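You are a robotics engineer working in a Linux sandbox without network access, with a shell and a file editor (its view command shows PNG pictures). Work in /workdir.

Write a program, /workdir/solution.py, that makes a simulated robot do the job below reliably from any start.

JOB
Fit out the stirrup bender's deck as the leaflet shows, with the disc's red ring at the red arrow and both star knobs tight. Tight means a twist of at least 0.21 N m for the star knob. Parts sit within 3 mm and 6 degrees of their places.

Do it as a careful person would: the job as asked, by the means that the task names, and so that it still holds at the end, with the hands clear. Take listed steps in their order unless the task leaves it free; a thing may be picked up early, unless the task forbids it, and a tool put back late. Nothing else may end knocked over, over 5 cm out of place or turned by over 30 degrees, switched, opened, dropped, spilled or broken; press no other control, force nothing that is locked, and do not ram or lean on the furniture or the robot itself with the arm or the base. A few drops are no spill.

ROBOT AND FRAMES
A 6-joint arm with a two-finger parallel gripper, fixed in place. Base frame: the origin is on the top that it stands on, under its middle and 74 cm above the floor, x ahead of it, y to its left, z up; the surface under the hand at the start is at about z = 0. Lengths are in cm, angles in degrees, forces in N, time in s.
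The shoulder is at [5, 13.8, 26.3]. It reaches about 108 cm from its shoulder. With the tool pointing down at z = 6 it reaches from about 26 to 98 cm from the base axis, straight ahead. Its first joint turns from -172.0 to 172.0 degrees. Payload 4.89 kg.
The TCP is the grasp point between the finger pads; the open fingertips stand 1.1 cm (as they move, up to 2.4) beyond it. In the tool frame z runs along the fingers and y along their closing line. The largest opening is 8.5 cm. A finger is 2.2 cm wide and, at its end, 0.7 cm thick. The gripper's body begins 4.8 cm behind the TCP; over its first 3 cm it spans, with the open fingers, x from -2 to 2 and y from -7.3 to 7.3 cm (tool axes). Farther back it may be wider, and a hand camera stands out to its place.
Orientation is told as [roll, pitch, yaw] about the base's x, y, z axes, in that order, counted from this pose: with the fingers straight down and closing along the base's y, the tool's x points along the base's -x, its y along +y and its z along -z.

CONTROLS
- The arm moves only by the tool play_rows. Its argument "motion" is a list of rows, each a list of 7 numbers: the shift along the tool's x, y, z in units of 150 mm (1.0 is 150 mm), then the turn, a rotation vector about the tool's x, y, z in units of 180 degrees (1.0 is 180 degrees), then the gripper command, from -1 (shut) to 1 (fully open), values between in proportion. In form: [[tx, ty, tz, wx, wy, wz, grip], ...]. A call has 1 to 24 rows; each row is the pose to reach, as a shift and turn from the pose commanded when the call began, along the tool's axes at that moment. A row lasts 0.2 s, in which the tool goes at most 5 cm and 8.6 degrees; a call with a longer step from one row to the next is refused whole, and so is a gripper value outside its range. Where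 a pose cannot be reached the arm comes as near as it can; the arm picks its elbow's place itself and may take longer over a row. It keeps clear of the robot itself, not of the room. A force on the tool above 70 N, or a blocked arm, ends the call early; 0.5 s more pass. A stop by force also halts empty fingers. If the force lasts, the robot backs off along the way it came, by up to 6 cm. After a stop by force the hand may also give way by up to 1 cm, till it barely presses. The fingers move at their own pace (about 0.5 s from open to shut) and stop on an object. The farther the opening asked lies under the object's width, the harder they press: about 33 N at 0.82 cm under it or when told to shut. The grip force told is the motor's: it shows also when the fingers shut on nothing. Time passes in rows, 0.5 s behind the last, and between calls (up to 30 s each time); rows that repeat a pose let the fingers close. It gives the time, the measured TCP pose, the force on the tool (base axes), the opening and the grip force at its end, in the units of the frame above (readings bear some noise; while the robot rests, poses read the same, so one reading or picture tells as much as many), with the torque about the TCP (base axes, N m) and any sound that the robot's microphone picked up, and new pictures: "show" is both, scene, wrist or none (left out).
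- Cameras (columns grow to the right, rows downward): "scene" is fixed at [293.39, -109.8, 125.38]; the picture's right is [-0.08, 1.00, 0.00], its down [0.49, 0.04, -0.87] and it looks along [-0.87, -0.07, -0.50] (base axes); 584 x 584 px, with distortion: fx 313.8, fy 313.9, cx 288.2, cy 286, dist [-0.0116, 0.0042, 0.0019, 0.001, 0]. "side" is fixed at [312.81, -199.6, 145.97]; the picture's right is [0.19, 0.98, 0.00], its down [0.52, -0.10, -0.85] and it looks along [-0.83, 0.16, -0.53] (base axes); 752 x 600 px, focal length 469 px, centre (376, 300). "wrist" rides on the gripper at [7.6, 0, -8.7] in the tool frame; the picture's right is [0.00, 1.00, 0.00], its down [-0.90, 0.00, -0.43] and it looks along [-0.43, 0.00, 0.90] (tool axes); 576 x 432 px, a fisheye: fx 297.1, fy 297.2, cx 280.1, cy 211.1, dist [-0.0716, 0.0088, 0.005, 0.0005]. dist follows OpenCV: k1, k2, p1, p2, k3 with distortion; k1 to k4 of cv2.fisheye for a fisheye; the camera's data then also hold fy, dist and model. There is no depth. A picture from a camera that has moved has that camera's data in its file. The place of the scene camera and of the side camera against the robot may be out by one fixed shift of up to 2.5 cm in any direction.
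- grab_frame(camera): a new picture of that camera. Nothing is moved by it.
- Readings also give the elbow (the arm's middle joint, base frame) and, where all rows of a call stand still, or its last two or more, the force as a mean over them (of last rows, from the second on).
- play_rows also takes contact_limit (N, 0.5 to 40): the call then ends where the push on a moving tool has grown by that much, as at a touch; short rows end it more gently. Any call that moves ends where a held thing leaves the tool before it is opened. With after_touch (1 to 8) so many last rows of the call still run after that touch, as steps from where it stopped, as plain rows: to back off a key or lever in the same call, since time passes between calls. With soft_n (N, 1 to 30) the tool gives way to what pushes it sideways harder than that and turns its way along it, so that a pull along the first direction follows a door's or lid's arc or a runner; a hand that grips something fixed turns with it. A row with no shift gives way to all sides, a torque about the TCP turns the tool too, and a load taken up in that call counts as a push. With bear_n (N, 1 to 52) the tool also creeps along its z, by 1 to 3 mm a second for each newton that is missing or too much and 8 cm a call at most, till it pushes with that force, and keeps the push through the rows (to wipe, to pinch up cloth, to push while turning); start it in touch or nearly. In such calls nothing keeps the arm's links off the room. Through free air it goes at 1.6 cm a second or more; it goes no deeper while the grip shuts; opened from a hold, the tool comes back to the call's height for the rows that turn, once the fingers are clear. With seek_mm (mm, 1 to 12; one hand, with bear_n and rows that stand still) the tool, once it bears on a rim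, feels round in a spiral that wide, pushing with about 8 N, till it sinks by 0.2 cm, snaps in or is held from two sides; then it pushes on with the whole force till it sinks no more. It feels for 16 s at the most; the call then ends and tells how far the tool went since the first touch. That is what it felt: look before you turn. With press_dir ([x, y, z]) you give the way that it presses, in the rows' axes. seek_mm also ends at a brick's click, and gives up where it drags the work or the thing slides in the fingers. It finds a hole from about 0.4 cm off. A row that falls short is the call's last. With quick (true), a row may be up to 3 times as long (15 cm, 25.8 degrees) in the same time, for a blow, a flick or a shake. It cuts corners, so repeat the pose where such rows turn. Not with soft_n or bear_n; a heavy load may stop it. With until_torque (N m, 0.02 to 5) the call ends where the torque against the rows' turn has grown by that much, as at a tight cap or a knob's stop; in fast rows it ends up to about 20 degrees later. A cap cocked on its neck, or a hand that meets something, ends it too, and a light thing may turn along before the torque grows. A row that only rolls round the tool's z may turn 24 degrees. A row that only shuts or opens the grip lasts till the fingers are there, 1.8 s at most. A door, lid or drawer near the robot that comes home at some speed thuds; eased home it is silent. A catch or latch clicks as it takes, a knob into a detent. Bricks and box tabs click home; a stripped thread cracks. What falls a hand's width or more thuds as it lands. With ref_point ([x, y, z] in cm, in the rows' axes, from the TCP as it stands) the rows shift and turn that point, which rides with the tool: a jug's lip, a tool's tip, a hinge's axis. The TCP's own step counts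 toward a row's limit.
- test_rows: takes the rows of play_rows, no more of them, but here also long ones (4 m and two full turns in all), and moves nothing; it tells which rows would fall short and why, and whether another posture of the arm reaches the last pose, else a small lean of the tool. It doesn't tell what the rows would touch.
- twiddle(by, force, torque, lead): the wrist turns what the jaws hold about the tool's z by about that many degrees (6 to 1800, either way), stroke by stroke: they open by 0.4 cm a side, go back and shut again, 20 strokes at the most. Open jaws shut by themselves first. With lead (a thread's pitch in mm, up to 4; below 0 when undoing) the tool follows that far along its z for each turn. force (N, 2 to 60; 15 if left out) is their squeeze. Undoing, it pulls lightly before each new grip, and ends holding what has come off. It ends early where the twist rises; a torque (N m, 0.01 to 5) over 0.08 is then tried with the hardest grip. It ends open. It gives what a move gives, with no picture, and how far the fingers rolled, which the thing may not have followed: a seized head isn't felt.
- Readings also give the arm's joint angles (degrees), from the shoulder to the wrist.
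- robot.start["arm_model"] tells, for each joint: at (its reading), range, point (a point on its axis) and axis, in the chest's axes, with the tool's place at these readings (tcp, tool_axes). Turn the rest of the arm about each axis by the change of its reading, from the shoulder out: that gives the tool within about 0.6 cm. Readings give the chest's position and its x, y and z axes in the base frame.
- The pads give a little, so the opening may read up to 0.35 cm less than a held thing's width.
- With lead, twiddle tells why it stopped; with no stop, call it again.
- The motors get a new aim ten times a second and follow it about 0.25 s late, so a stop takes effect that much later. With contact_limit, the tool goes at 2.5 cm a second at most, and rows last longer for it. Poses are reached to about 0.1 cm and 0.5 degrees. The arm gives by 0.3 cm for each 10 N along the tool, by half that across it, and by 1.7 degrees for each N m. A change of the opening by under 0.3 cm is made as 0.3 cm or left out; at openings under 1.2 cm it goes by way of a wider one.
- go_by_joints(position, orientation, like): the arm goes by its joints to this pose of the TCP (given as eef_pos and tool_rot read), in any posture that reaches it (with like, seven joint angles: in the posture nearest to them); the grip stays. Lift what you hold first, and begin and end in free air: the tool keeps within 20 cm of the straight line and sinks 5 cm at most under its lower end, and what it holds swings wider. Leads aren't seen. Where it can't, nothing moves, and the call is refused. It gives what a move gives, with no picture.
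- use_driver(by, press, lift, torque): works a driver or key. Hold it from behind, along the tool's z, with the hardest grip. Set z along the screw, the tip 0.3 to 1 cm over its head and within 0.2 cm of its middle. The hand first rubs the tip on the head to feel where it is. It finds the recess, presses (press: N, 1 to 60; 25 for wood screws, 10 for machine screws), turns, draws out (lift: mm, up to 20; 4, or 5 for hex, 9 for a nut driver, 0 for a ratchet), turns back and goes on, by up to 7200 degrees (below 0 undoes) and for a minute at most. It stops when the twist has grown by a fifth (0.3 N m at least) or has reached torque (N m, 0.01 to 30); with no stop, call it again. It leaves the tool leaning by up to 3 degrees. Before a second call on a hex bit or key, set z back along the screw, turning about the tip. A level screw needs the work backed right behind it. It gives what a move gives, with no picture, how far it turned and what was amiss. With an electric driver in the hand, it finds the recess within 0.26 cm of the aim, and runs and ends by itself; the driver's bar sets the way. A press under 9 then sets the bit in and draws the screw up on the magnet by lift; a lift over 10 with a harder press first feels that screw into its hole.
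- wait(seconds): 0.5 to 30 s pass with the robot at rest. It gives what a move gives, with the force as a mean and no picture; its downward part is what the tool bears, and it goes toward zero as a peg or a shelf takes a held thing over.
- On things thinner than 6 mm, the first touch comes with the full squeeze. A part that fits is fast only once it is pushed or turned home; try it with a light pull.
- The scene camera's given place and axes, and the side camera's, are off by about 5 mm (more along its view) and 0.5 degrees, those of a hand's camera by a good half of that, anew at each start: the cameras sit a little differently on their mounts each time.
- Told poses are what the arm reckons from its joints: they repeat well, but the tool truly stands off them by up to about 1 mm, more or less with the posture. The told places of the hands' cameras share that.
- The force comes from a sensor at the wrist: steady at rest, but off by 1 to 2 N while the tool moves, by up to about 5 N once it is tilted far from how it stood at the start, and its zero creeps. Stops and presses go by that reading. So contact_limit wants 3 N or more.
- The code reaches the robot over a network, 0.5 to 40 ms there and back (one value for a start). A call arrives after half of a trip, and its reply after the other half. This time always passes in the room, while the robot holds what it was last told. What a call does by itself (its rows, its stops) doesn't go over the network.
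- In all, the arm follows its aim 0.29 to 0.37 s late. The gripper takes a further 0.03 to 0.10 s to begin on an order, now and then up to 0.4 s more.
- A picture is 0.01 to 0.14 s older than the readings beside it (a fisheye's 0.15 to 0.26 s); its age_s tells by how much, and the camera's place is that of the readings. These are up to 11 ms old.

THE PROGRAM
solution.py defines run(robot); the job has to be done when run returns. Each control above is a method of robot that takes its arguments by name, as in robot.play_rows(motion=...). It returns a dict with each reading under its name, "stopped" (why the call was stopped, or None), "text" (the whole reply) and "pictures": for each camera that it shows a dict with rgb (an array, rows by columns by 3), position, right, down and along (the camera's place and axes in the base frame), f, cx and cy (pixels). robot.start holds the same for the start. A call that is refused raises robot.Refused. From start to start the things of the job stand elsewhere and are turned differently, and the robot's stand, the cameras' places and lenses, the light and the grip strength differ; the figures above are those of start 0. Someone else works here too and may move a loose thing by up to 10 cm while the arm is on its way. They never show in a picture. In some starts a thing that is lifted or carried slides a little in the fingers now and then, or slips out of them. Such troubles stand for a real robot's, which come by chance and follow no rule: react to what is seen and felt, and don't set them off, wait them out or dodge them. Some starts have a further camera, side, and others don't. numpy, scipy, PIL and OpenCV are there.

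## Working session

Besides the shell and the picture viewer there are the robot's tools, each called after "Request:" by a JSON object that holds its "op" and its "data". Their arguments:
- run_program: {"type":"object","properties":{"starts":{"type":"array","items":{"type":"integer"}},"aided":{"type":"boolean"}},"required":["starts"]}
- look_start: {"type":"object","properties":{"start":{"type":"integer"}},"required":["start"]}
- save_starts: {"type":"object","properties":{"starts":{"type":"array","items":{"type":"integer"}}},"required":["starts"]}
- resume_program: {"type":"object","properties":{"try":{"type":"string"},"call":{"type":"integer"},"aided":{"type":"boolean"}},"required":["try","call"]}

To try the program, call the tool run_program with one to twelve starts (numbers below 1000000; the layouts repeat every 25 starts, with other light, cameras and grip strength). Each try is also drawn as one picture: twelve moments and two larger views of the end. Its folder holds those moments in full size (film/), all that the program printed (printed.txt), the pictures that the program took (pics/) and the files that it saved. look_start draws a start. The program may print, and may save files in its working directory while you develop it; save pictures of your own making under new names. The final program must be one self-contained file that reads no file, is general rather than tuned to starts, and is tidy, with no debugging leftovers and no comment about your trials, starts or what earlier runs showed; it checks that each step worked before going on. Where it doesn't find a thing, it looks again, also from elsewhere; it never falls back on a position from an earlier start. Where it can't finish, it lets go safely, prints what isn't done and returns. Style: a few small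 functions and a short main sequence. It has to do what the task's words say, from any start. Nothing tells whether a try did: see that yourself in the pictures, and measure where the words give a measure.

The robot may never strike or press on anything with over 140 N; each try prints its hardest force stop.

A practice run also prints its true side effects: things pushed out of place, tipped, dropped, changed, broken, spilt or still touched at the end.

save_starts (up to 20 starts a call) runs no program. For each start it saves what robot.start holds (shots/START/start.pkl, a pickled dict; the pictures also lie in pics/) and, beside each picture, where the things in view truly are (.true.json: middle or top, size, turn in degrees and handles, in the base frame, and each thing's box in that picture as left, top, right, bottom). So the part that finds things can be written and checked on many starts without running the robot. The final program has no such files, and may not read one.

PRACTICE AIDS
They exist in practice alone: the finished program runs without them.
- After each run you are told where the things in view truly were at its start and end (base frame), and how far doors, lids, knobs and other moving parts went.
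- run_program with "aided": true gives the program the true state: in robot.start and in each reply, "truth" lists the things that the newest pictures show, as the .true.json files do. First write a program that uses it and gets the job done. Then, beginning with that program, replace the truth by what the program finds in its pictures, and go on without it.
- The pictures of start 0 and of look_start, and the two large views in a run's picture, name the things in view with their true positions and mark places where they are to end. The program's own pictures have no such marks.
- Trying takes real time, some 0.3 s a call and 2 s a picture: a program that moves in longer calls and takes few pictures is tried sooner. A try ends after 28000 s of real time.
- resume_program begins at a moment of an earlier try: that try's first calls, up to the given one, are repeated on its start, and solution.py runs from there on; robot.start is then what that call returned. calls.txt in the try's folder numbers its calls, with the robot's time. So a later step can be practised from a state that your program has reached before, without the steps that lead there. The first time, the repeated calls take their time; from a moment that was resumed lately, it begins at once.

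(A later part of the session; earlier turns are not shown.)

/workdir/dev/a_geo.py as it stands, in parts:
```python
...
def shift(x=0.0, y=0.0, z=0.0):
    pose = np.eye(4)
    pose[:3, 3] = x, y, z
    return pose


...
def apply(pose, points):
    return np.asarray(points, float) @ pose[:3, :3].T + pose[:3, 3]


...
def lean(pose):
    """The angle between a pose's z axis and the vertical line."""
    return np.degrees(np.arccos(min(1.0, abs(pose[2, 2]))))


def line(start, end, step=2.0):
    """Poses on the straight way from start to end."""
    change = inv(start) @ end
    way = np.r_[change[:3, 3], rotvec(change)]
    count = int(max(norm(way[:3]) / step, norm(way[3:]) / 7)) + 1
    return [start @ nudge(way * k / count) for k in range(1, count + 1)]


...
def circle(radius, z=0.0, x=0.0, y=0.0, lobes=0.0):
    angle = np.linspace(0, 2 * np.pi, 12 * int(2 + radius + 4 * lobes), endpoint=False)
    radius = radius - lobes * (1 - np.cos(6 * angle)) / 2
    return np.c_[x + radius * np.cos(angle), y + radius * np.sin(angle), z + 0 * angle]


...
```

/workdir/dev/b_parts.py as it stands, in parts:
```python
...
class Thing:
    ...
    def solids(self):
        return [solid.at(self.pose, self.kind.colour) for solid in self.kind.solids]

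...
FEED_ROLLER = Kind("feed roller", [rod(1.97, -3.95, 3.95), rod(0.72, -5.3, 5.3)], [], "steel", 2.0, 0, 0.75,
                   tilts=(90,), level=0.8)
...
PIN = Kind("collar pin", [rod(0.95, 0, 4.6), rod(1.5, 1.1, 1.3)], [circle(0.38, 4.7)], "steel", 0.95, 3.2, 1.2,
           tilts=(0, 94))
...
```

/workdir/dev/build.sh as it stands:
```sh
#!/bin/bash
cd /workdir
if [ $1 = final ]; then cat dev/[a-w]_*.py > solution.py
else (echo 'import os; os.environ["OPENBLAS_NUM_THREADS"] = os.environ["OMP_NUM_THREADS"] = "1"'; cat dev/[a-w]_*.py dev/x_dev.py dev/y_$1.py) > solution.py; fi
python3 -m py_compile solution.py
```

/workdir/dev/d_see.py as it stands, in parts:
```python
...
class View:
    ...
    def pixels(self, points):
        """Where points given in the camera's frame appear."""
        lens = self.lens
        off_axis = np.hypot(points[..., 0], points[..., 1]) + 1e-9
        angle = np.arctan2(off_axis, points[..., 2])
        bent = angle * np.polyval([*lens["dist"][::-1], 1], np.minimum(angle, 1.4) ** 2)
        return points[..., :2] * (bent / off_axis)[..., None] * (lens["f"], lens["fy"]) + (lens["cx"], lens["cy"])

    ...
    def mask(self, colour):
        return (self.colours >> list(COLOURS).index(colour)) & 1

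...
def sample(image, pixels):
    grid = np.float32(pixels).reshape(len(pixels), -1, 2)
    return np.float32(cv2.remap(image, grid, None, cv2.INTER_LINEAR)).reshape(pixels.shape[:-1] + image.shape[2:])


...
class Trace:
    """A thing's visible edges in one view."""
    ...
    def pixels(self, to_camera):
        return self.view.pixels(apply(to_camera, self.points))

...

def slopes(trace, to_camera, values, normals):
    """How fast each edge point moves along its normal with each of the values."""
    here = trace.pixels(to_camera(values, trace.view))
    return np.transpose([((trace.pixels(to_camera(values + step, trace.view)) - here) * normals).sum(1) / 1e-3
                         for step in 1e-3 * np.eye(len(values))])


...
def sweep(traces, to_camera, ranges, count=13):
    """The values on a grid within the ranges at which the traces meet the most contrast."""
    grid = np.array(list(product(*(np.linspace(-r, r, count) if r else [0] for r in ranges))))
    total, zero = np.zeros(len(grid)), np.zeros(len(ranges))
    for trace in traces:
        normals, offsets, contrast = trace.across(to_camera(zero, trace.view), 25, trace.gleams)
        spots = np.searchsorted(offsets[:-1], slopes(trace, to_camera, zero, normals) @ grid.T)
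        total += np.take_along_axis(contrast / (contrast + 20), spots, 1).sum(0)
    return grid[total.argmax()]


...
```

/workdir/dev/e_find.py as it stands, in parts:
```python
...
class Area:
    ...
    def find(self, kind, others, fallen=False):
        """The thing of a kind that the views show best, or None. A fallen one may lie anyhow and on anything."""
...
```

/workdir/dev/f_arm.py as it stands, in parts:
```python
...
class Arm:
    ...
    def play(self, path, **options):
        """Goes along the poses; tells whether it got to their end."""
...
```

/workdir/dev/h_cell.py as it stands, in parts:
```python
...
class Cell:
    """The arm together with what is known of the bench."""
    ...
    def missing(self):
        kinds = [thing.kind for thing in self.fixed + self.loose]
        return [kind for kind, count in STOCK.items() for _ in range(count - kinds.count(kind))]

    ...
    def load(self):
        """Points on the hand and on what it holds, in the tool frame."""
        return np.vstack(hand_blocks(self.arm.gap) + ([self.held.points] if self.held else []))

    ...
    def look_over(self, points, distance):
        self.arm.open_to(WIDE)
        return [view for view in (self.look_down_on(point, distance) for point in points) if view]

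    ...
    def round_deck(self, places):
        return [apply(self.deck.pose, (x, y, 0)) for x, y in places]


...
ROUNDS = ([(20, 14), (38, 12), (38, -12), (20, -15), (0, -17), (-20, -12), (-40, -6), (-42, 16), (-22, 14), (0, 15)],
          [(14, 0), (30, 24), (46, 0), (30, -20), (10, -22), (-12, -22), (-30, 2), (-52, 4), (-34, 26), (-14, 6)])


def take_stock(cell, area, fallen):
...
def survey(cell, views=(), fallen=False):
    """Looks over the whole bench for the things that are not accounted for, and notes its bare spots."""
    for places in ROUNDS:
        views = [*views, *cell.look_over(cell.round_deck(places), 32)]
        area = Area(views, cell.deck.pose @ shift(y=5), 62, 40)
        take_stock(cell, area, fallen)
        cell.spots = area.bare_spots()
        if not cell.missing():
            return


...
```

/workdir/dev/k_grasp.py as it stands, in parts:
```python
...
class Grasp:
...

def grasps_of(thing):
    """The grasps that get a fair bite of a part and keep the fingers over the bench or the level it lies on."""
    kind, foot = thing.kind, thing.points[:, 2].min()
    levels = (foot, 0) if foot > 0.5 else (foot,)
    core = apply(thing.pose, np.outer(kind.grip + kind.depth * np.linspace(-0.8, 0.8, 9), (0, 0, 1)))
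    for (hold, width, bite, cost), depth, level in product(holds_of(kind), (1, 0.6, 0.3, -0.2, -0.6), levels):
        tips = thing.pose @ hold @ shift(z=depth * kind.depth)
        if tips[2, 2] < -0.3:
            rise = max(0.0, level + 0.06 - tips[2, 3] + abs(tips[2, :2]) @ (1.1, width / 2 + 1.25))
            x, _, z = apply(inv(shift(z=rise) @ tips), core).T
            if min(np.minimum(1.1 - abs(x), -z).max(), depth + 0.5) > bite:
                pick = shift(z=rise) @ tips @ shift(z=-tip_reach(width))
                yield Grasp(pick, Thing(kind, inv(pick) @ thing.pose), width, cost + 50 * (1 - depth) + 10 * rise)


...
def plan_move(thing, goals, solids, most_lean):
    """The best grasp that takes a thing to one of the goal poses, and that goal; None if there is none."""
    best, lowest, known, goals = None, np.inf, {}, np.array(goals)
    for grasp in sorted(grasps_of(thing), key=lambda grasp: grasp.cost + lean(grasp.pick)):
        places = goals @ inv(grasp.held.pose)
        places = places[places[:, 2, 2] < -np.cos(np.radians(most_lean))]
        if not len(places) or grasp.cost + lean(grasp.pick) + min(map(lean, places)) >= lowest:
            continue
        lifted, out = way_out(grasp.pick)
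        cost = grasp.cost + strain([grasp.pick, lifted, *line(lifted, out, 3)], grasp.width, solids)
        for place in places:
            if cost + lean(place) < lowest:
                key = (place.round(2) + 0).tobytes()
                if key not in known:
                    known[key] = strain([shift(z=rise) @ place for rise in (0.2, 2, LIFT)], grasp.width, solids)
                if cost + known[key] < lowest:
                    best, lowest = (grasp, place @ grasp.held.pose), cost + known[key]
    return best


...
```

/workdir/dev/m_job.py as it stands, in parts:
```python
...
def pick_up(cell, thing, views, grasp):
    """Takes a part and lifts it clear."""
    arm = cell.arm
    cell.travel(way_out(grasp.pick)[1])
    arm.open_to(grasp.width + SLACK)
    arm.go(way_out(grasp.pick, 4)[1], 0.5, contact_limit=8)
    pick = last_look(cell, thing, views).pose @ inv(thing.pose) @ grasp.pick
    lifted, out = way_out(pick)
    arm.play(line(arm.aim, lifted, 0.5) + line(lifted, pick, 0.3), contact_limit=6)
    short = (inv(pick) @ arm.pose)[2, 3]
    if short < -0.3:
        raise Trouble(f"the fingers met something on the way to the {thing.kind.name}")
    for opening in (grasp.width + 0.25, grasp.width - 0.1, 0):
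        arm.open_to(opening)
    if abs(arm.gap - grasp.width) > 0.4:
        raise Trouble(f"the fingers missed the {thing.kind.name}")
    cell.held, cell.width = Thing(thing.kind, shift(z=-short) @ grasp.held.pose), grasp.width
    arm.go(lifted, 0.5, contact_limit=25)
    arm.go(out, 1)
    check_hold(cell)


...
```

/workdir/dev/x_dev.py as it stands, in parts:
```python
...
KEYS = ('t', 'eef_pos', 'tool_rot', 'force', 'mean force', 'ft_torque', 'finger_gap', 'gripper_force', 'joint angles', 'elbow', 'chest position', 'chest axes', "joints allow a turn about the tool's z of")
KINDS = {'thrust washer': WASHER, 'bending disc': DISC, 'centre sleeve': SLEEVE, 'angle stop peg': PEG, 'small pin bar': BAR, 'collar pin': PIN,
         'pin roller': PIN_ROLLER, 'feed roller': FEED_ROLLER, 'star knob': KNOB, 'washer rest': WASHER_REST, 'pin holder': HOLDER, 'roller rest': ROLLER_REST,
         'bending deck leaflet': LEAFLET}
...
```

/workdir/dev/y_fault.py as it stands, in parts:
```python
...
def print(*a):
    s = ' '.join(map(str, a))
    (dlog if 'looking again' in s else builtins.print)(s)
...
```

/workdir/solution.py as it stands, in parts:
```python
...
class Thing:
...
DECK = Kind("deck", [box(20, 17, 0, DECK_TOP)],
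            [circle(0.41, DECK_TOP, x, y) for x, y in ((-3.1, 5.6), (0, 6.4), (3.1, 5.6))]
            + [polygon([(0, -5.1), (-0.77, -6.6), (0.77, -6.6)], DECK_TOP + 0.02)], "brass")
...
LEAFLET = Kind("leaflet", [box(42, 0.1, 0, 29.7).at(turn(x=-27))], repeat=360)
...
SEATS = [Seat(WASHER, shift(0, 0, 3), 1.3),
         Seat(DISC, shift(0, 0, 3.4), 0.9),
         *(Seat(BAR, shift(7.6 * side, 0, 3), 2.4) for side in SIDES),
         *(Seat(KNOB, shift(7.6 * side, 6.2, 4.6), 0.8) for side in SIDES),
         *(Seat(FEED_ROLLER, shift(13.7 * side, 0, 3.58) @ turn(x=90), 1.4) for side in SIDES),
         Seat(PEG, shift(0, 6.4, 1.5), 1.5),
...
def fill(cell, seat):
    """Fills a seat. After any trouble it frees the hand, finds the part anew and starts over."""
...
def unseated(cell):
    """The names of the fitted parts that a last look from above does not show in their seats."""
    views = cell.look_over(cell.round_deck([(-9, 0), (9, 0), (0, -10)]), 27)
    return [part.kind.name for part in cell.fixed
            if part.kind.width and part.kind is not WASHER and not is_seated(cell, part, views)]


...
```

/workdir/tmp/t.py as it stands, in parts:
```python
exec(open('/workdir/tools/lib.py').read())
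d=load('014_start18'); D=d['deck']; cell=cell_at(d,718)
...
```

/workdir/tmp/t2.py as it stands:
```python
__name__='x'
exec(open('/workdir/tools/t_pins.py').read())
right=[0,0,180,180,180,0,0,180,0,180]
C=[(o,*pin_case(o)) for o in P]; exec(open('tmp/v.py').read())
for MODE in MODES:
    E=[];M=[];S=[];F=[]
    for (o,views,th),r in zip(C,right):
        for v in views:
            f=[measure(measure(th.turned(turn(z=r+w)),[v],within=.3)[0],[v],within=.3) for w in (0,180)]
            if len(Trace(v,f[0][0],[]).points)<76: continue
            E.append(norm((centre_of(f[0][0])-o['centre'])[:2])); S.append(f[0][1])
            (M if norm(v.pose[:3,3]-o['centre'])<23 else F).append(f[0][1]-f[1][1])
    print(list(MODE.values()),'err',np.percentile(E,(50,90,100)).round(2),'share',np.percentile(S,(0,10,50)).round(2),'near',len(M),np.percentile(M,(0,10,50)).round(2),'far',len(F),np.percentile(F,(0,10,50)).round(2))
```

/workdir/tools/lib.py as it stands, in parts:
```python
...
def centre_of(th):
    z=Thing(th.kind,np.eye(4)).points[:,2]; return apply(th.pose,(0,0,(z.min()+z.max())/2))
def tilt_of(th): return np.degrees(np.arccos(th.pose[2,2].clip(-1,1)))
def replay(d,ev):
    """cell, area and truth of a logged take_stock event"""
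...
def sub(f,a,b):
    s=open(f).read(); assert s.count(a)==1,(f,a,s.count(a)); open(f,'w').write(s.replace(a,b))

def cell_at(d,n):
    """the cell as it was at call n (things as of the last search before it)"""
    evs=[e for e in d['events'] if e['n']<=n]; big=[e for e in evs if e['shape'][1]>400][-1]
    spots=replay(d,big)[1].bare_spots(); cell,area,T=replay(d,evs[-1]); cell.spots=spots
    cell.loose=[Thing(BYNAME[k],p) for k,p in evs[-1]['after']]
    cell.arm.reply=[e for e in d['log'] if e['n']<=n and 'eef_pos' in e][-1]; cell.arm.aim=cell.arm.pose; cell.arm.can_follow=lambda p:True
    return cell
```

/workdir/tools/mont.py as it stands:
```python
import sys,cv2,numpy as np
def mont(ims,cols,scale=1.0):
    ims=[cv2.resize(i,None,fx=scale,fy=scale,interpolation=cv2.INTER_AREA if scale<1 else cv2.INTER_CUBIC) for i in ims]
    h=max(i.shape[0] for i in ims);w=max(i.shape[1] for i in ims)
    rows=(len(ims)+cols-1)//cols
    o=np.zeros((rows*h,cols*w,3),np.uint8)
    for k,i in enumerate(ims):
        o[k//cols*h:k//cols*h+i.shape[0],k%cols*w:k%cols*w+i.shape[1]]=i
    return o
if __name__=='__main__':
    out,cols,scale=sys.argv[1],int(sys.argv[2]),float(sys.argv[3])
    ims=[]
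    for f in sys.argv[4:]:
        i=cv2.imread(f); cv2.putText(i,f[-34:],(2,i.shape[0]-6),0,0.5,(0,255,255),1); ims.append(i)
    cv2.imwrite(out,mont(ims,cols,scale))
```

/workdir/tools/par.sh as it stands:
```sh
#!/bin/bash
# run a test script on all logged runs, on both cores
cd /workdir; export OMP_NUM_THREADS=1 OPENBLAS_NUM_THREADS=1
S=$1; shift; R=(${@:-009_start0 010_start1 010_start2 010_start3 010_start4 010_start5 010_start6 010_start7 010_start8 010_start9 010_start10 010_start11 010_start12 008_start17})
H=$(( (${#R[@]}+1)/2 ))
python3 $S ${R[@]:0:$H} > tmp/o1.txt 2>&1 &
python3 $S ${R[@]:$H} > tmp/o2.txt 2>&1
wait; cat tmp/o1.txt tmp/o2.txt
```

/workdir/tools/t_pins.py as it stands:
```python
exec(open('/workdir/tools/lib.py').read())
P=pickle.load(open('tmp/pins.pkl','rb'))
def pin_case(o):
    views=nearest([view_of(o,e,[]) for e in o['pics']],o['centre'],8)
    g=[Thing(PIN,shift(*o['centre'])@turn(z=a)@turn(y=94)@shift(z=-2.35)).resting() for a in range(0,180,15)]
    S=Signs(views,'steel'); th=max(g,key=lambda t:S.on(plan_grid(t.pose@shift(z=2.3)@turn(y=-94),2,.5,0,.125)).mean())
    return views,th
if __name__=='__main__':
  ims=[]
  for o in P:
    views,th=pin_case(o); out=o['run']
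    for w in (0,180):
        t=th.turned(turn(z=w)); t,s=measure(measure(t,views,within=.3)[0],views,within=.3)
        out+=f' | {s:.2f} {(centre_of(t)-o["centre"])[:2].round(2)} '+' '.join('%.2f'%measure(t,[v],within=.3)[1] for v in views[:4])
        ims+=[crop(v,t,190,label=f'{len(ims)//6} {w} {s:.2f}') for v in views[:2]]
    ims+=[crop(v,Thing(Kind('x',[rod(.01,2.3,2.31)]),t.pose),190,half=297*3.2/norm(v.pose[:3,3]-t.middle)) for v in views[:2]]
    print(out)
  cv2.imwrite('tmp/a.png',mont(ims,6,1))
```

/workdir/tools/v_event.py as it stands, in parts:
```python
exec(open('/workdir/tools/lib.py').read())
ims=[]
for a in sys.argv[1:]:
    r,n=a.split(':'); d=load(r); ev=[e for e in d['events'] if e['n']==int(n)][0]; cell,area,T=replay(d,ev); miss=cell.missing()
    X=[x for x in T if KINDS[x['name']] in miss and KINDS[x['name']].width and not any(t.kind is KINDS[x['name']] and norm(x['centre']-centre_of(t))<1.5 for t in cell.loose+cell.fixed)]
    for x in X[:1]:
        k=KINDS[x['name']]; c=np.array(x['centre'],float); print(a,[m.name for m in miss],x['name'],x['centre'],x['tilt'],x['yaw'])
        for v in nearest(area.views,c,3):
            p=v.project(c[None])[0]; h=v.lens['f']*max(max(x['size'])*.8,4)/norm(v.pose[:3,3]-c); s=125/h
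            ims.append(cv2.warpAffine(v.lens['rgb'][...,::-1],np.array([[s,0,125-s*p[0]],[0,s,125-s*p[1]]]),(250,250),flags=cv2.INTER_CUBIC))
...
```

```bash
cd /workdir && cat > tmp/e.py <<'EOF'
exec(open('/workdir/tools/lib.py').read())
f='dev/h_cell.py'
sub(f,'''    for places in ROUNDS:
        views = [*views, *cell.look_over(cell.round_deck(places), 32)]
''','''    for points in [*map(cell.round_deck, ROUNDS), UNDER_STAND]:
        views = [*views, *cell.look_over(points, 32)]
''')
sub(f,'''(-34, 26), (-14, 6)])
''','''(-34, 26), (-14, 6)])
UNDER_STAND = np.array([(-8, 9, 0), (0, 11, 0), (8, 8, 0), (11, 0, 0), (10, -6, 0), (9, -13, 0), (0, -16, 0)], float)
''')
EOF
python3 tmp/e.py
cat > tools/mk_resume.py <<'EOF'
# mk_resume.py RUN CALL SEAT: builds a solution.py that goes on from that call with that seat
exec(open('/workdir/tools/lib.py').read())
r,n,k=sys.argv[1],int(sys.argv[2]),int(sys.argv[3]); d=load(r); cell=cell_at(d,n)
pack=lambda T:[(t.kind.name,t.pose) for t in T]
fixed=[t for t in cell.fixed if not t.kind.width]+[Thing(s.kind,d['deck']@s.pose) for s in SEATS[:k]]
keep=[s.kind for s in SEATS[k:]]
st=dict(deck=d['deck'],mount=d['mount'],fixed=pack(fixed),loose=pack([t for t in cell.loose if t.kind in keep or not t.kind.width]),spots=np.array(cell.spots),k=k)
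os.system('dev/build.sh main')
open('solution.py','a').write(f'''
ST = pickle.loads({pickle.dumps(st)!r})
def _run(robot):
    N = {{k.name: k for k in list(globals().values()) if isinstance(k, Kind)}}
    cell = Cell(robot); cell.deck = Thing(DECK, ST['deck']); cell.mount = ST['mount']; cell.spots = list(ST['spots']); cell.arm.opening = cell.arm.gap
    cell.fixed, cell.loose = ([Thing(N[n], p) for n, p in ST[a]] for a in ('fixed', 'loose'))
    cell.screens += [t for t in cell.fixed if t.kind is LEAFLET][0].solids
    for seat in SEATS[ST['k']:]: fill(cell, seat)
    print(unseated(cell))
''')
EOF
python3 tools/mk_resume.py 014_start18 628 13; sed -n '626,630p' runs/014_start18/calls.txt | cut -c1-100
```

```text
626 1226.5 s test_rows
627 1228.8 s play_rows
628 1229.7 s play_rows
629 1233.3 s test_rows
630 1235.6 s play_rows
```

Request:
{"op": "resume_program", "data": {"try": "014_start18", "call": 628, "aided": true}}

```text
start 18: the program ran to its end; ended at 1653 s after 264 calls; force stops 1, the hardest at 70 N; side effects: none; picture: runs/015_start18/film.png
truly, at the start (base frame, cm): thrust washer middle [33.0, 11.8, 1.4], turned -50.0 degrees; bending disc middle [26.3, -15.8, 2.5], turned -116.0 degrees; centre sleeve middle [44.7, 11.8, 1.3], turned 116.0 degrees; angle stop peg middle [51.7, -24.9, 2.2], turned -173.0 degrees; small pin bar middle [10.9, 20.6, 0.8], turned -13.0 degrees; collar pin middle [61.9, -1.6, 2.4], turned 159.0 degrees; pin roller middle [38.0, -17.7, 1.3], turned 23.0 degrees; feed roller middle [67.9, -12.3, 1.8], turned 41.0 degrees; small pin bar middle [27.1, 42.5, 0.8], turned 97.0 degrees; collar pin middle [50.9, -28.8, 2.4], turned -142.0 degrees; pin roller middle [59.1, -6.8, 1.3], turned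 31.0 degrees; feed roller middle [71.6, -9.0, 1.8], turned 41.0 degrees; star knob middle [82.8, -15.4, 1.1], turned -45.0 degrees; star knob middle [64.3, -35.0, 1.1], turned 57.0 degrees
truly, at the end (base frame, cm): bending disc middle [43.5, -4.6, 5.9], turned -45.0 degrees; centre sleeve middle [43.5, -4.6, 6.1], turned 73.0 degrees; angle stop peg middle [48.1, -0.1, 3.7], turned -96.0 degrees; small pin bar middle [48.8, -10.0, 3.8], turned -45.0 degrees; collar pin middle [35.7, -1.6, 5.9], turned 143.0 degrees; pin roller middle [35.7, -1.6, 6.1], turned 60.0 degrees; feed roller middle [53.3, -14.2, 3.6], turned 135.0 degrees; small pin bar middle [38.1, 0.8, 3.8], turned 135.0 degrees; collar pin middle [41.2, -6.9, 5.9], turned -53.0 degrees; pin roller middle [41.2, -6.9, 6.1], turned 60.0 degrees; feed roller middle [33.8, 5.1, 3.6], turned 135.0 degrees; star knob middle [42.5, 5.2, 5.7], turned -60.0 degrees; star knob middle [53.2, -5.6, 5.7], turned 60.0 degrees; pin holder middle [64.7, -21.6, 0.8], turned -45.0 degrees; roller rest middle [69.7, -10.6, 1.0], turned -49.0 degrees; washer rest middle [33.0, 11.9, 0.6], turned -50.0 degrees
pin roller: the fingers met something on the way to the pin roller; looking again
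pin roller: the fingers met something on the way to the pin roller; looking again
pin roller: the fingers met something on the way to the pin roller; looking again
pin roller: the fingers met something on the way to the pin roller; looking again
[]
304s 264 calls
VERDICT ok 0.18
```

```bash
cd /workdir && grep -v plan_move runs/015_start18/dev.txt | cut -c1-140; cat > tmp/t.py <<'EOF'
exec(open('/workdir/tools/lib.py').read())
d=pickle.load(open('runs/015_start18/log.pkl','rb'))
for e in d['log']:
    if e.get('stopped') or ('out of reach' in e['text']): print(e['n'],e.get('eef_pos'),e.get('tool_rot'),e.get('force'),e.get('finger_gap'),[l[:130] for l in e['text'].split('\n') if l.split(':')[0] not in KEYS])
EOF
python3 tmp/t.py
```

```text
[31] find pin roller True -> None 4s
[61] find pin roller True -> None 4s
[82] find pin roller True -> pin roller@[-22.7 -24.25 1.07]t90 true-est [30.95 -1.19 5.02] tilt 0 6s
[82] survey -> 81s
[86] locate pin roller@[-22.7 -24.25 1.07]t90 -> pin roller@[-22.71 -24.25 1.07]t90 true-est [0.06 0. 0.02] tilt 90 7s
[86] plan_aside pin roller@[-22.71 -24.25 1.07]t90 -> grasp(l70 w2.5 c100) 9s
[100] check_hold -> pin roller@[ -7.86 -17.08 6.8 ]t90 true-est [ 0.07 0.02 -0. ] tilt 90 2s
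[100] pick_up pin roller@[-22.71 -24.25 1.07]t90 grasp(l70 w2.5 c100) -> 25s
[103] check_hold -> pin roller@[ 22.08 -25.56 7.55]t90 true-est [-0.05 -0.04 0.06] tilt 90 1s
[106] lower -> pin roller@[ 22.07 -25.66 1.07]t90 14s
[113] locate pin roller@[ 22.09 -25.73 1.09]t90 -> pin roller@[ 22.35 -25.68 1.09]t90 true-est [ 0.06 -0.06 0.01] tilt 90 2s
[120] pick_up pin roller@[ 22.35 -25.68 1.09]t90 grasp(l70 w2.2 c3) RAISED the fingers met something on the way to the pin roller
[123] free_hand -> 3s
[139] find pin roller True -> pin roller@[ 22.36 -25.68 1.09]t90 true-est [ 0.05 -0.06 0.02] tilt 90 3s
[139] search_near pin roller@[ 22.09 -25.73 1.09]t90 -> 14s
[142] locate pin roller@[ 22.36 -25.68 1.09]t90 -> pin roller@[ 22.36 -25.69 1.09]t90 true-est [ 0.06 -0.05 0.02] tilt 90 3s
[149] pick_up pin roller@[ 22.36 -25.69 1.09]t90 grasp(l70 w2.2 c3) RAISED the fingers met something on the way to the pin roller
[152] free_hand -> 3s
[168] find pin roller True -> pin roller@[ 22.36 -25.68 1.09]t90 true-est [ 0.05 -0.06 0.02] tilt 90 3s
[168] search_near pin roller@[ 22.36 -25.68 1.09]t90 -> 16s
[171] locate pin roller@[ 22.36 -25.68 1.09]t90 -> pin roller@[ 22.37 -25.68 1.09]t90 true-est [ 0.04 -0.05 0.02] tilt 90 3s
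[178] pick_up pin roller@[ 22.37 -25.68 1.09]t90 grasp(l70 w2.2 c3) RAISED the fingers met something on the way to the pin roller
[181] free_hand -> 3s
[197] find pin roller True -> pin roller@[ 22.36 -25.67 1.09]t90 true-est [ 0.04 -0.07 0.02] tilt 90 3s
[197] search_near pin roller@[ 22.36 -25.68 1.09]t90 -> 14s
[200] locate pin roller@[ 22.36 -25.67 1.09]t90 -> pin roller@[ 22.35 -25.69 1.09]t90 true-est [ 0.06 -0.06 0.02] tilt 90 3s
[207] pick_up pin roller@[ 22.35 -25.69 1.09]t90 grasp(l70 w2.2 c3) RAISED the fingers met something on the way to the pin roller
[210] free_hand -> 3s
[226] find pin roller True -> pin roller@[ 22.35 -25.68 1.09]t90 true-est [ 0.05 -0.07 0.01] tilt 90 3s
[226] search_near pin roller@[ 22.36 -25.67 1.09]t90 -> 14s
[229] locate pin roller@[ 22.35 -25.68 1.09]t90 -> pin roller@[ 22.33 -25.66 1.09]t90 true-est [ 0.05 -0.09 0.01] tilt 90 3s
[242] check_hold -> pin roller@[ 21.2 -42.27 6.89]t89 true-est [-0.02 -0.03 -0.08] tilt 89 1s
[242] pick_up pin roller@[ 22.33 -25.66 1.09]t90 grasp(l70 w2.2 c3) -> 17s
[246] check_hold -> pin roller@[-7.64 -3.39 12.53]t180 true-est [-0.04 -0.22 0.06] tilt 178 1s
[250] lower 3.35 -> pin roller@[-7.61 -3.32 6.33]t180 22s
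[250] insert 3.35 -> pin roller@[-7.61 -3.32 6.33]t180 22s
[254] is_seated pin roller@[-7.6 -3.3 6.07]t0 -> True 0s
[254] fill pin roller -> 296s
[264] is_seated bending disc@[0. 0. 3.97]t0 -> True 0s
[264] is_seated pin bar@[-7.6 0. 3.8]t0 -> True 0s
[264] is_seated pin bar@[7.6 0. 3.8]t0 -> True 0s
[264] is_seated star knob@[-7.6 6.2 6.15]t0 -> True 0s
[264] is_seated star knob@[7.6 6.2 6.15]t0 -> True 0s
[264] is_seated feed roller@[-13.7 0. 3.58]t90 -> True 0s
[264] is_seated feed roller@[13.7 0. 3.58]t90 -> True 0s
[264] is_seated stop peg@[-0. 6.4 4.35]t0 -> True 0s
[264] is_seated centre sleeve@[-0. 0. 6.08]t0 -> True 0s
[264] is_seated collar pin@[-0. -3.3 5.8]t0 -> True 0s
[264] is_seated collar pin@[-7.6 -3.3 5.8]t0 -> True 0s
[264] is_seated pin roller@[-0. -3.3 6.08]t0 -> True 0s
[264] is_seated pin roller@[-7.6 -3.3 6.07]t0 -> True 0s
94 [12.79, -6.52, 2.04] [-0.6, 69.2, -20.3] [-2.3, 1.1, 4.4] 3.64 ["stopped in row 19: the force on the tool changed by as much as was asked; the commanded pose now lies on the row's line, as far al"]
97 [12.8, -6.55, 2.18] [-0.2, 68.8, -19.9] [-2.8, 0.3, 6.2] 2.6 ['stops so far: 1, the hardest at 70 N', 'stopped in row 2: the force on the tool passed its limit at 70 N (the readings are from after the stop); the commanded pose is now']
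106 [40.83, -38.15, 3.83] [-0.2, -4.5, -49.0] [0.3, -1.2, 1.0] 2.6 ['stops so far: 1, the hardest at 70 N', "stopped in row 6: the force on the tool changed by as much as was asked; the commanded pose now lies on the row's line, as far alo"]
120 [39.92, -39.64, 2.05] [0.5, 69.6, -138.5] [2.9, 1.6, 1.2] 3.28 ['stops so far: 1, the hardest at 70 N', "stopped in row 19: the force on the tool changed by as much as was asked; the commanded pose now lies on the row's line, as far al"]
149 [39.75, -39.7, 2.11] [-0.4, 69.8, -139.3] [2.4, 1.7, 0.1] 3.36 ['stops so far: 1, the hardest at 70 N', "stopped in row 19: the force on the tool changed by as much as was asked; the commanded pose now lies on the row's line, as far al"]
178 [39.94, -39.68, 2.04] [-0.1, 69.6, -138.9] [2.9, 1.3, 0.6] 3.32 ['stops so far: 1, the hardest at 70 N', "stopped in row 18: the force on the tool changed by as much as was asked; the commanded pose now lies on the row's line, as far al"]
207 [39.9, -39.64, 2.05] [0.1, 69.6, -139.0] [2.2, 1.6, 0.7] 3.28 ['stops so far: 1, the hardest at 70 N', "stopped in row 19: the force on the tool changed by as much as was asked; the commanded pose now lies on the row's line, as far al"]
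236 [40.07, -39.55, 2.04] [0.0, 69.6, -139.0] [3.1, 2.2, 2.0] 3.36 ['stops so far: 1, the hardest at 70 N', "stopped in row 19: the force on the tool changed by as much as was asked; the commanded pose now lies on the row's line, as far al"]
250 [35.93, -0.7, 7.86] [0.3, -19.8, -104.9] [0.1, -1.0, 1.1] 2.12 ['stops so far: 1, the hardest at 70 N', "stopped in row 14: the force on the tool changed by as much as was asked; the commanded pose now lies on the row's line, as far al"]
```

```bash
cd /workdir && cat > tmp/e.py <<'EOF'
exec(open('/workdir/tools/lib.py').read())
f='dev/m_job.py'
sub(f,'''    arm.play(line(arm.aim, lifted, 0.5) + line(lifted, pick, 0.3), contact_limit=6)
    short = (inv(pick) @ arm.pose)[2, 3]
    if short < -0.3:
''','''    if not arm.play(line(arm.aim, lifted, 0.5) + line(lifted, pick, 0.3), contact_limit=6):
        arm.play([shift(z=0.15) @ arm.aim])  # the fingertips come forward as they shut
    aside, _, short = (inv(arm.pose) @ pick)[:3, 3]
    if (arm.pose - pick)[2, 3] > 0.45:
''')
sub(f,'shift(z=-short) @ grasp.held.pose','shift(aside, 0, short) @ grasp.held.pose')
f='dev/k_grasp.py'
sub(f,'''                yield Grasp(pick, Thing(kind, inv(pick) @ thing.pose), width, cost + 50 * (1 - depth) + 10 * rise)
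''','''                cost += 50 * (1 - depth) + 10 * rise + 150 * (lean(pick) > 55)
                yield Grasp(pick, Thing(kind, inv(pick) @ thing.pose), width, cost)
''')
sub(f,'''    for grasp in sorted(grasps_of(thing), key=lambda grasp: grasp.cost + lean(grasp.pick)):
''','''    for grasp in sorted(grasps_of(thing, min(72, most_lean + 30)), key=lambda grasp: grasp.cost + lean(grasp.pick)):
''')
sub(f,'def grasps_of(thing):','def grasps_of(thing, most_lean):')
sub(f,'if tips[2, 2] < -0.3:','if tips[2, 2] < -np.cos(np.radians(most_lean)):')
EOF
python3 tmp/e.py; timeout 560 tools/par.sh tools/t_survey.py
```

```text
009_start0 leaflet 11 [0.1 0.2] 0.2 s0.59 t2 disc -0 missing [] 542 t32
010_start1 leaflet 11 [-0.1  0.3] -0.5 s0.63 t2 disc 0 missing [] 708 t32
010_start2 leaflet 11 [-0.   0.1] 0.1 s0.54 t2 disc 0 missing [] 616 t46
010_start3 leaflet 11 [0.1 0.3] -0.1 s0.62 t2 disc 0 missing [] 618 t38
010_start4 leaflet 11 [0.1 0.3] 0.4 s0.63 t2 disc -0 missing [] 587 t31
010_start5 leaflet 11 [0.1 0.2] 0.3 s0.59 t1 disc -1 missing [] 499 t30
010_start6 leaflet 11 [-0.   0.2] -0.2 s0.64 t1 disc -0 missing [] 687 t29
010_start7 leaflet 11 [0.1 0.1] 0.0 s0.71 t2 disc 0 missing ['pin bar'] 491 t32
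010_start8 leaflet 11 [0.  0.1] 0.4 s0.63 t2 disc 0 missing [] 659 t31
010_start9 leaflet 11 [-0.1  0.1] -0.4 s0.63 t2 disc -0 missing [] 509 t38
010_start10 leaflet 11 [0.  0.2] 0.1 s0.63 t2 disc 0 missing [] 592 t40
010_start11 leaflet 12 [0.2 0.2] 0.2 s0.65 t2 disc 0 missing [] 479 t35
010_start12 leaflet 11 [-0.   0.3] 0.2 s0.56 t1 disc 0 missing ['pin bar'] 593 t29
008_start17 leaflet 12 [-0.2  0.1] -0.5 s0.54 t2 disc 0 missing [] 544 t31
```

```bash
cd /workdir && timeout 570 tools/par.sh tools/t_events.py 014_start22:404:435:552:570:628:745 013_start13 013_start18 013_start19 013_start24 013_start22 013_start15 013_start16 013_start21 013_start5
```

```text
22 404  | UNFOUND collar pin [ 2.5 13.5  0.7] t94
22 435  | UNFOUND collar pin [ 2.5 13.5  0.7] t94
22 552  | collar pin BAD 21.23 t94/94 at [19.6 25.7  3.7] | UNFOUND collar pin [ 2.5 13.5  0.7] t94
.......13 502  | feed roller BAD 0.62 t90/56 at [24.8 16.2  1.8]
.....18 298  | star knob BAD 99.00 t180/None at [35.4 -9.8  0.6]
..18 794  | feed roller ok 0.14 t90/34 | stop peg BAD 1.49 t90/90 at [11.8  1.8  0.7] | UNFOUND stop peg [12.4  1.4  0.7] t90
.18 934  | centre sleeve ok 0.11 t90/90 | UNFOUND feed roller [23.  17.1  1.8] t34
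......19 969  | stop peg ok 0.09 t90/90 | UNFOUND feed roller [14.5 13.2  1.5] t101
19 1080  | centre sleeve ok 0.07 t90/90 | UNFOUND feed roller [14.5 13.2  1.5] t101
19 1111  | centre sleeve ok 0.16 t90/90 | UNFOUND feed roller [14.5 13.2  1.5] t101
19 1139  | centre sleeve ok 0.07 t90/90 | UNFOUND feed roller [14.5 13.2  1.5] t101
19 1169  | centre sleeve ok 0.10 t90/90 | UNFOUND feed roller [14.5 13.2  1.5] t101
19 1211  | centre sleeve ok 0.06 t0/0 | UNFOUND feed roller [14.5 13.2  1.5] t101
.19 1409  | pin roller ok 0.09 t90/90 | UNFOUND feed roller [14.5 13.2  1.5] t101
.........24 507  | star knob BAD 99.00 t180/None at [36.9 10.3  0.6]
...24 980  | pin roller BAD 99.00 t0/None at [  7.4 -22.7   1.3]
...15 224  | pin bar BAD 99.00 t0/None at [-37.5  22.1   0.8]
..15 810  | UNFOUND stop peg [ -0.7 -16.2   0.7] t90 | UNFOUND feed roller [27.2 18.5  1.8] t11
15 916  | centre sleeve ok 0.12 t0/0 | UNFOUND feed roller [27.2 18.5  1.8] t11
15 1025  | pin roller ok 0.08 t90/90 | UNFOUND feed roller [27.2 18.5  1.8] t11
...16 286  | star knob BAD 99.00 t180/None at [ 23.7 -32.8   0.6]
16 427  | feed roller ok 0.03 t87/12 | UNFOUND feed roller [25.  12.1  1.8] t11
.16 881  | stop peg ok 0.13 t90/90 | UNFOUND feed roller [24.6 16.5  2.1] t12
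16 993  | centre sleeve ok 0.06 t90/90 | UNFOUND feed roller [24.6 16.5  2.1] t12
16 1131  | pin roller ok 0.08 t90/90 | UNFOUND feed roller [24.6 16.5  2.1] t12
.........5 784  | stop peg ok 0.08 t90/90 | UNFOUND feed roller [27.8 16.9  2.4] t25
5 969  | pin roller ok 0.06 t0/0 | UNFOUND feed roller [27.8 16.9  2.4] t25
5 1006  | pin roller ok 0.05 t90/90 | UNFOUND feed roller [27.8 16.9  2.4] t25
```

```bash
cd /workdir && python3 tools/v_event.py 014_start22:552 014_start22:435 013_start15:810; cat > tmp/t.py <<'EOF'
exec(open('/workdir/tools/lib.py').read())
d=load('014_start22'); ev=[e for e in d['events'] if e['n']==552][0]; cell,area,T=replay(d,ev)
_m=merit; S={}
def merit(f): S[id(f[0])]=f; return _m(f)
area.find(PIN,cell.solids(),True)
for t,s,m in sorted(S.values(),key=_m)[::-1][:8]: print(apply(inv(d['deck']),t.middle).round(1),round(tilt_of(t)),round(float(s),2),round(float(m),2))
EOF
python3 tmp/t.py
```

```text
014_start22:552 ['collar pin'] collar pin [41.1, -46.6, 0.7] 94 92.0
014_start22:435 ['collar pin'] collar pin [41.1, -46.6, 0.7] 94 92.0
013_start15:810 ['feed roller', 'stop peg'] angle stop peg [43.2, 11.3, 0.7] 90 -115.0
[ 2.6 13.6  0.7] 94 0.3 0.83
[ 2.4 13.6  0.7] 94 0.27 0.83
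[18.9 13.7  0.7] 94 0.39 0.3
[19.6 25.7  3.7] 94 0.49 0.17
[18.5 18.1  0.7] 94 0.35 0.3
[18.5 18.2  0.7] 94 0.35 0.3
[ 2.7 12.   2.3] 0 0.27 0.47
[26.6  1.6  0.7] 94 0.28 0.44
```

View /workdir/tmp/a.png

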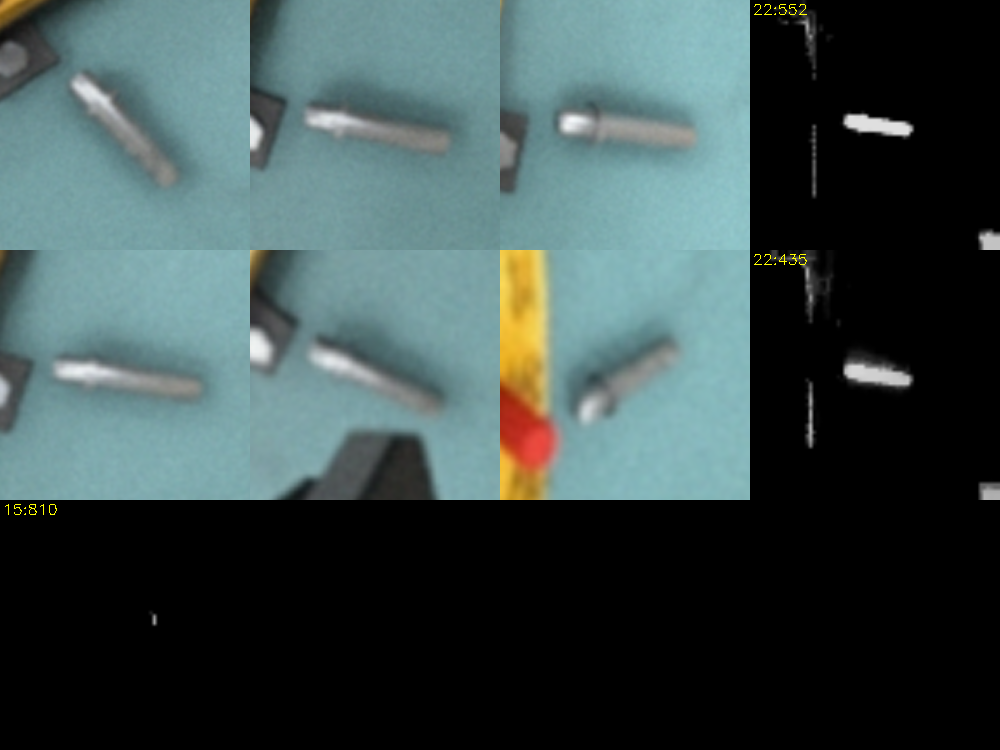

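```bash
cd /workdir && cat > tmp/v.py <<'EOF'
_ac=Trace.across
def across(self, to_camera, reach, by_colour=False):
    normals,offsets,c=_ac(self,to_camera,reach,by_colour)
    if not by_colour and MODE['k']:
        spots=self.pixels(to_camera)[:,None]+normals[:,None]*offsets[:,None]; n=MODE['n']
        c=c+abs(cv2.filter2D(sample(MODE['k']*self.view.mask('steel'),spots),-1,np.sign([range(-n,n+1)])/n))
    return normals,offsets,c
Trace.across=across
MODES=[dict(k=k,n=n) for k,n in [(0,0),(10,4),(20,4),(10,8),(20,8),(20,16)]]
EOF
python3 - <<'EOF'
import re
s=open('/workdir/tools/t_roller2.py').read()
s=re.sub(r"MODES=\[dict\(h=h.*","exec(open('tmp/v.py').read())",s); s=re.sub(r" +FEED_ROLLER.solids\[0\].*\n","",s)
open('/workdir/tmp/t.py','w').write(s)
EOF
cp tmp/t2.py tools/t_pins2.py; export OMP_NUM_THREADS=1; python3 tmp/t2.py > tmp/o2.txt 2>&1 & python3 tmp/t.py; wait; cat tmp/o2.txt
```

```text
[0, 0] [ 0.03  0.04  0.03  0.1   0.03  0.05 -0.71 -0.57] [ 0.15  0.13  0.14  0.25  0.15  0.14 -0.61 -0.45]
[10, 4] [ 0.04  0.04  0.03  0.11  0.03  0.05 -0.79 -0.62] [ 0.17  0.13  0.13  0.27  0.15  0.14 -0.66 -0.55]
[20, 4] [ 0.04  0.04  0.03  0.13  0.03  0.05 -0.83 -0.67] [ 0.18  0.13  0.15  0.3   0.17  0.22 -0.69 -0.44]
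[10, 8] [ 0.04  0.04  0.03  0.11  0.04  0.05 -0.79 -0.64] [ 0.16  0.13  0.13  0.27  0.14  0.14 -0.69 -0.57]
[20, 8] [ 0.04  0.04  0.03  0.13  0.03  0.05 -0.85 -0.68] [ 0.17  0.13  0.13  0.27  0.15  0.14 -0.74 -0.59]
[20, 16] [ 0.04  0.04  0.03  0.11  0.04  0.05 -0.78 -0.63] [ 0.16  0.13  0.13  0.26  0.14  0.14 -0.68 -0.55]
[0, 0] err [0.13 0.23 0.34] share [0.25 0.35 0.44] near 28 [0.01 0.09 0.19] far 34 [-0.09  0.    0.07]
[10, 4] err [0.13 0.21 0.34] share [0.32 0.4  0.5 ] near 28 [-0.02  0.07  0.18] far 34 [-0.04 -0.    0.06]
[20, 4] err [0.12 0.2  0.34] share [0.37 0.46 0.56] near 28 [0.07 0.09 0.21] far 33 [-0.09  0.01  0.1 ]
[10, 8] err [0.13 0.21 0.34] share [0.3  0.4  0.53] near 28 [0.05 0.1  0.2 ] far 34 [-0.05 -0.    0.07]
[20, 8] err [0.12 0.21 0.34] share [0.41 0.46 0.57] near 28 [0.04 0.06 0.2 ] far 34 [-0.06 -0.    0.11]
[20, 16] err [0.12 0.21 0.48] share [0.31 0.37 0.51] near 28 [0.02 0.09 0.19] far 34 [-0.06 -0.02  0.07]
```

```bash
cd /workdir && cat > tmp/e.py <<'EOF'
exec(open('/workdir/tools/lib.py').read())
f='dev/d_see.py'
s=open(f).read()
a=s.index('    def across'); b=s.index('def slopes')
s=s[:a]+'''    def across(self, to_camera, reach, rough=False):
        """The edges' normals in the picture, offsets along them, and the contrast at each offset.

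        On a thing that gleams the border of its colour counts too, and in a rough search nothing else does.
        """
        pixels = self.pixels(to_camera)
        along = self.view.pixels(apply(to_camera, self.points + 0.01 * self.along)) - pixels
        along /= norm(along, axis=1, keepdims=True) + 1e-12
        normals, offsets = along[:, ::-1] * (1, -1), np.arange(-reach, reach + 0.1, 0.25)
        spots = pixels[:, None] + normals[:, None] * offsets[:, None]
        over, lengthwise = (norm(sample(self.view.image, spots + way[:, None])
                                 - sample(self.view.image, spots - way[:, None]), axis=2) for way in (normals, along))
        contrast = np.maximum(over - 0.7 * lengthwise, 0)
        if self.gleams:
            border = abs(cv2.filter2D(sample(20 * self.view.mask("steel"), spots), -1, np.sign([range(-8, 9)]) / 8))
            contrast = border if rough else border + contrast
        return normals, offsets, contrast


'''+s[b:]
s=s.replace('25, trace.gleams)','25, rough=True)')
open(f,'w').write(s)
EOF
python3 tmp/e.py; cat > tools/t_cand.py <<'EOF'
# share/match of true and false candidates in the logged searches
exec(open('/workdir/tools/lib.py').read())
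_m=merit; S={}; OUT=[]
def merit(f): S[id(f[0])]=f; return _m(f)
for r in sys.argv[1:]:
    d=load(r); D=inv(d['deck']); seen=set()
    for k,ev in enumerate(d['events']):
        if k and (ev['shape'][1]>200 or abs(apply(D,ev['frame'][:3,3])[0])>55): continue
        cell,area,T=replay(d,ev)
        if r in ('014_start21','014_start14','014_start17','014_start23'): continue
        for kind in cell.missing():
            S.clear(); t=area.find(kind,cell.solids(),ev['fallen'] and bool(kind.width))
            X=[x['centre'] for x in T if KINDS[x['name']] is kind and not any(o.kind is kind and norm(centre_of(o)-x['centre'])<1.2 for o in cell.loose+cell.fixed)]
            err=lambda t:min([norm(c-centre_of(t)) for c in X],default=99)
            good=[f for f in S.values() if err(f[0])<.6]; bad=[f for f in S.values() if err(f[0])>4]
            for lab,F in ((1,good),(0,bad)):
                if F: f=max(F,key=_m); OUT.append((r,ev['n'],kind.name,lab,float(f[1]),float(f[2]),tilt_of(f[0]),apply(D,f[0].middle)))
            if t:
                cell.loose.append(t)
                if err(t)>.4: print(r,ev['n'],kind.name,'err %.1f'%err(t),apply(D,t.middle).round(1),round(tilt_of(t)),flush=True)
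pickle.dump(OUT,open(f'tmp/cand_{sys.argv[1]}.pkl','wb'))
EOF
rm -f tmp/cand_*; tools/par.sh tools/t_cand.py 013_start13 013_start18 013_start19 013_start24 014_start22 014_start12 014_start7 014_start15 011_start2 013_start22 013_start15 013_start16 013_start21 013_start5 014_start18 014_start13 014_start19 011_start8
```

```text
Still running in the background as job /tmp/bash_jobs.1000/1d26f3807fc5 (pid 22190).
```

```bash
cd /workdir && cat /tmp/bash_jobs.1000/1d26f3807fc5/stdout; cat > tools/r_cand.py <<'EOF'
import pickle,glob,numpy as np,cv2
O=[o for f in glob.glob('/workdir/tmp/cand_*') for o in pickle.load(open(f,'rb'))]
K=sorted({(o[2],o[2]=='collar pin' and o[6]>45) for o in O}); im=np.full((4*260,4*300,3),255,np.uint8)
for i,k in enumerate(K):
    x0,y0=i%4*300+20,i//4*260+240; P=lambda m,s:(int(x0+m*260),int(y0-s*220))
    cv2.rectangle(im,P(0,0),P(1,1),(0,0,0)); cv2.putText(im,k[0]+' lying'*int(k[1]),(x0+5,y0-5),0,.5,(0,0,0))
    cv2.polylines(im,[np.array([P(m,max(.33,.2/m**.5)) for m in np.linspace(.05,1,40)])],0,(150,150,150))
    for o in O:
        if (o[2],o[2]=='collar pin' and o[6]>45)==k: cv2.circle(im,P(o[5],o[4]),2,(0,160,0) if o[3] else (0,0,255),-1)
cv2.imwrite('/workdir/tmp/a.png',im)
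EOF
python3 tools/r_cand.py
```

```text
013_start13 502 feed roller err 0.6 [24.8 16.2  1.8] 90
013_start18 298 star knob err 99.0 [35.4 -9.8  0.6] 180
013_start18 794 stop peg err 1.5 [11.8  1.8  0.7] 90
013_start24 507 star knob err 99.0 [36.9 10.3  0.6] 180
013_start24 980 pin roller err 99.0 [  7.4 -22.7   1.3] 0
013_start15 224 pin bar err 99.0 [-37.5  22.1   0.8] 0
013_start16 286 star knob err 99.0 [ 23.7 -32.8   0.6] 180
```

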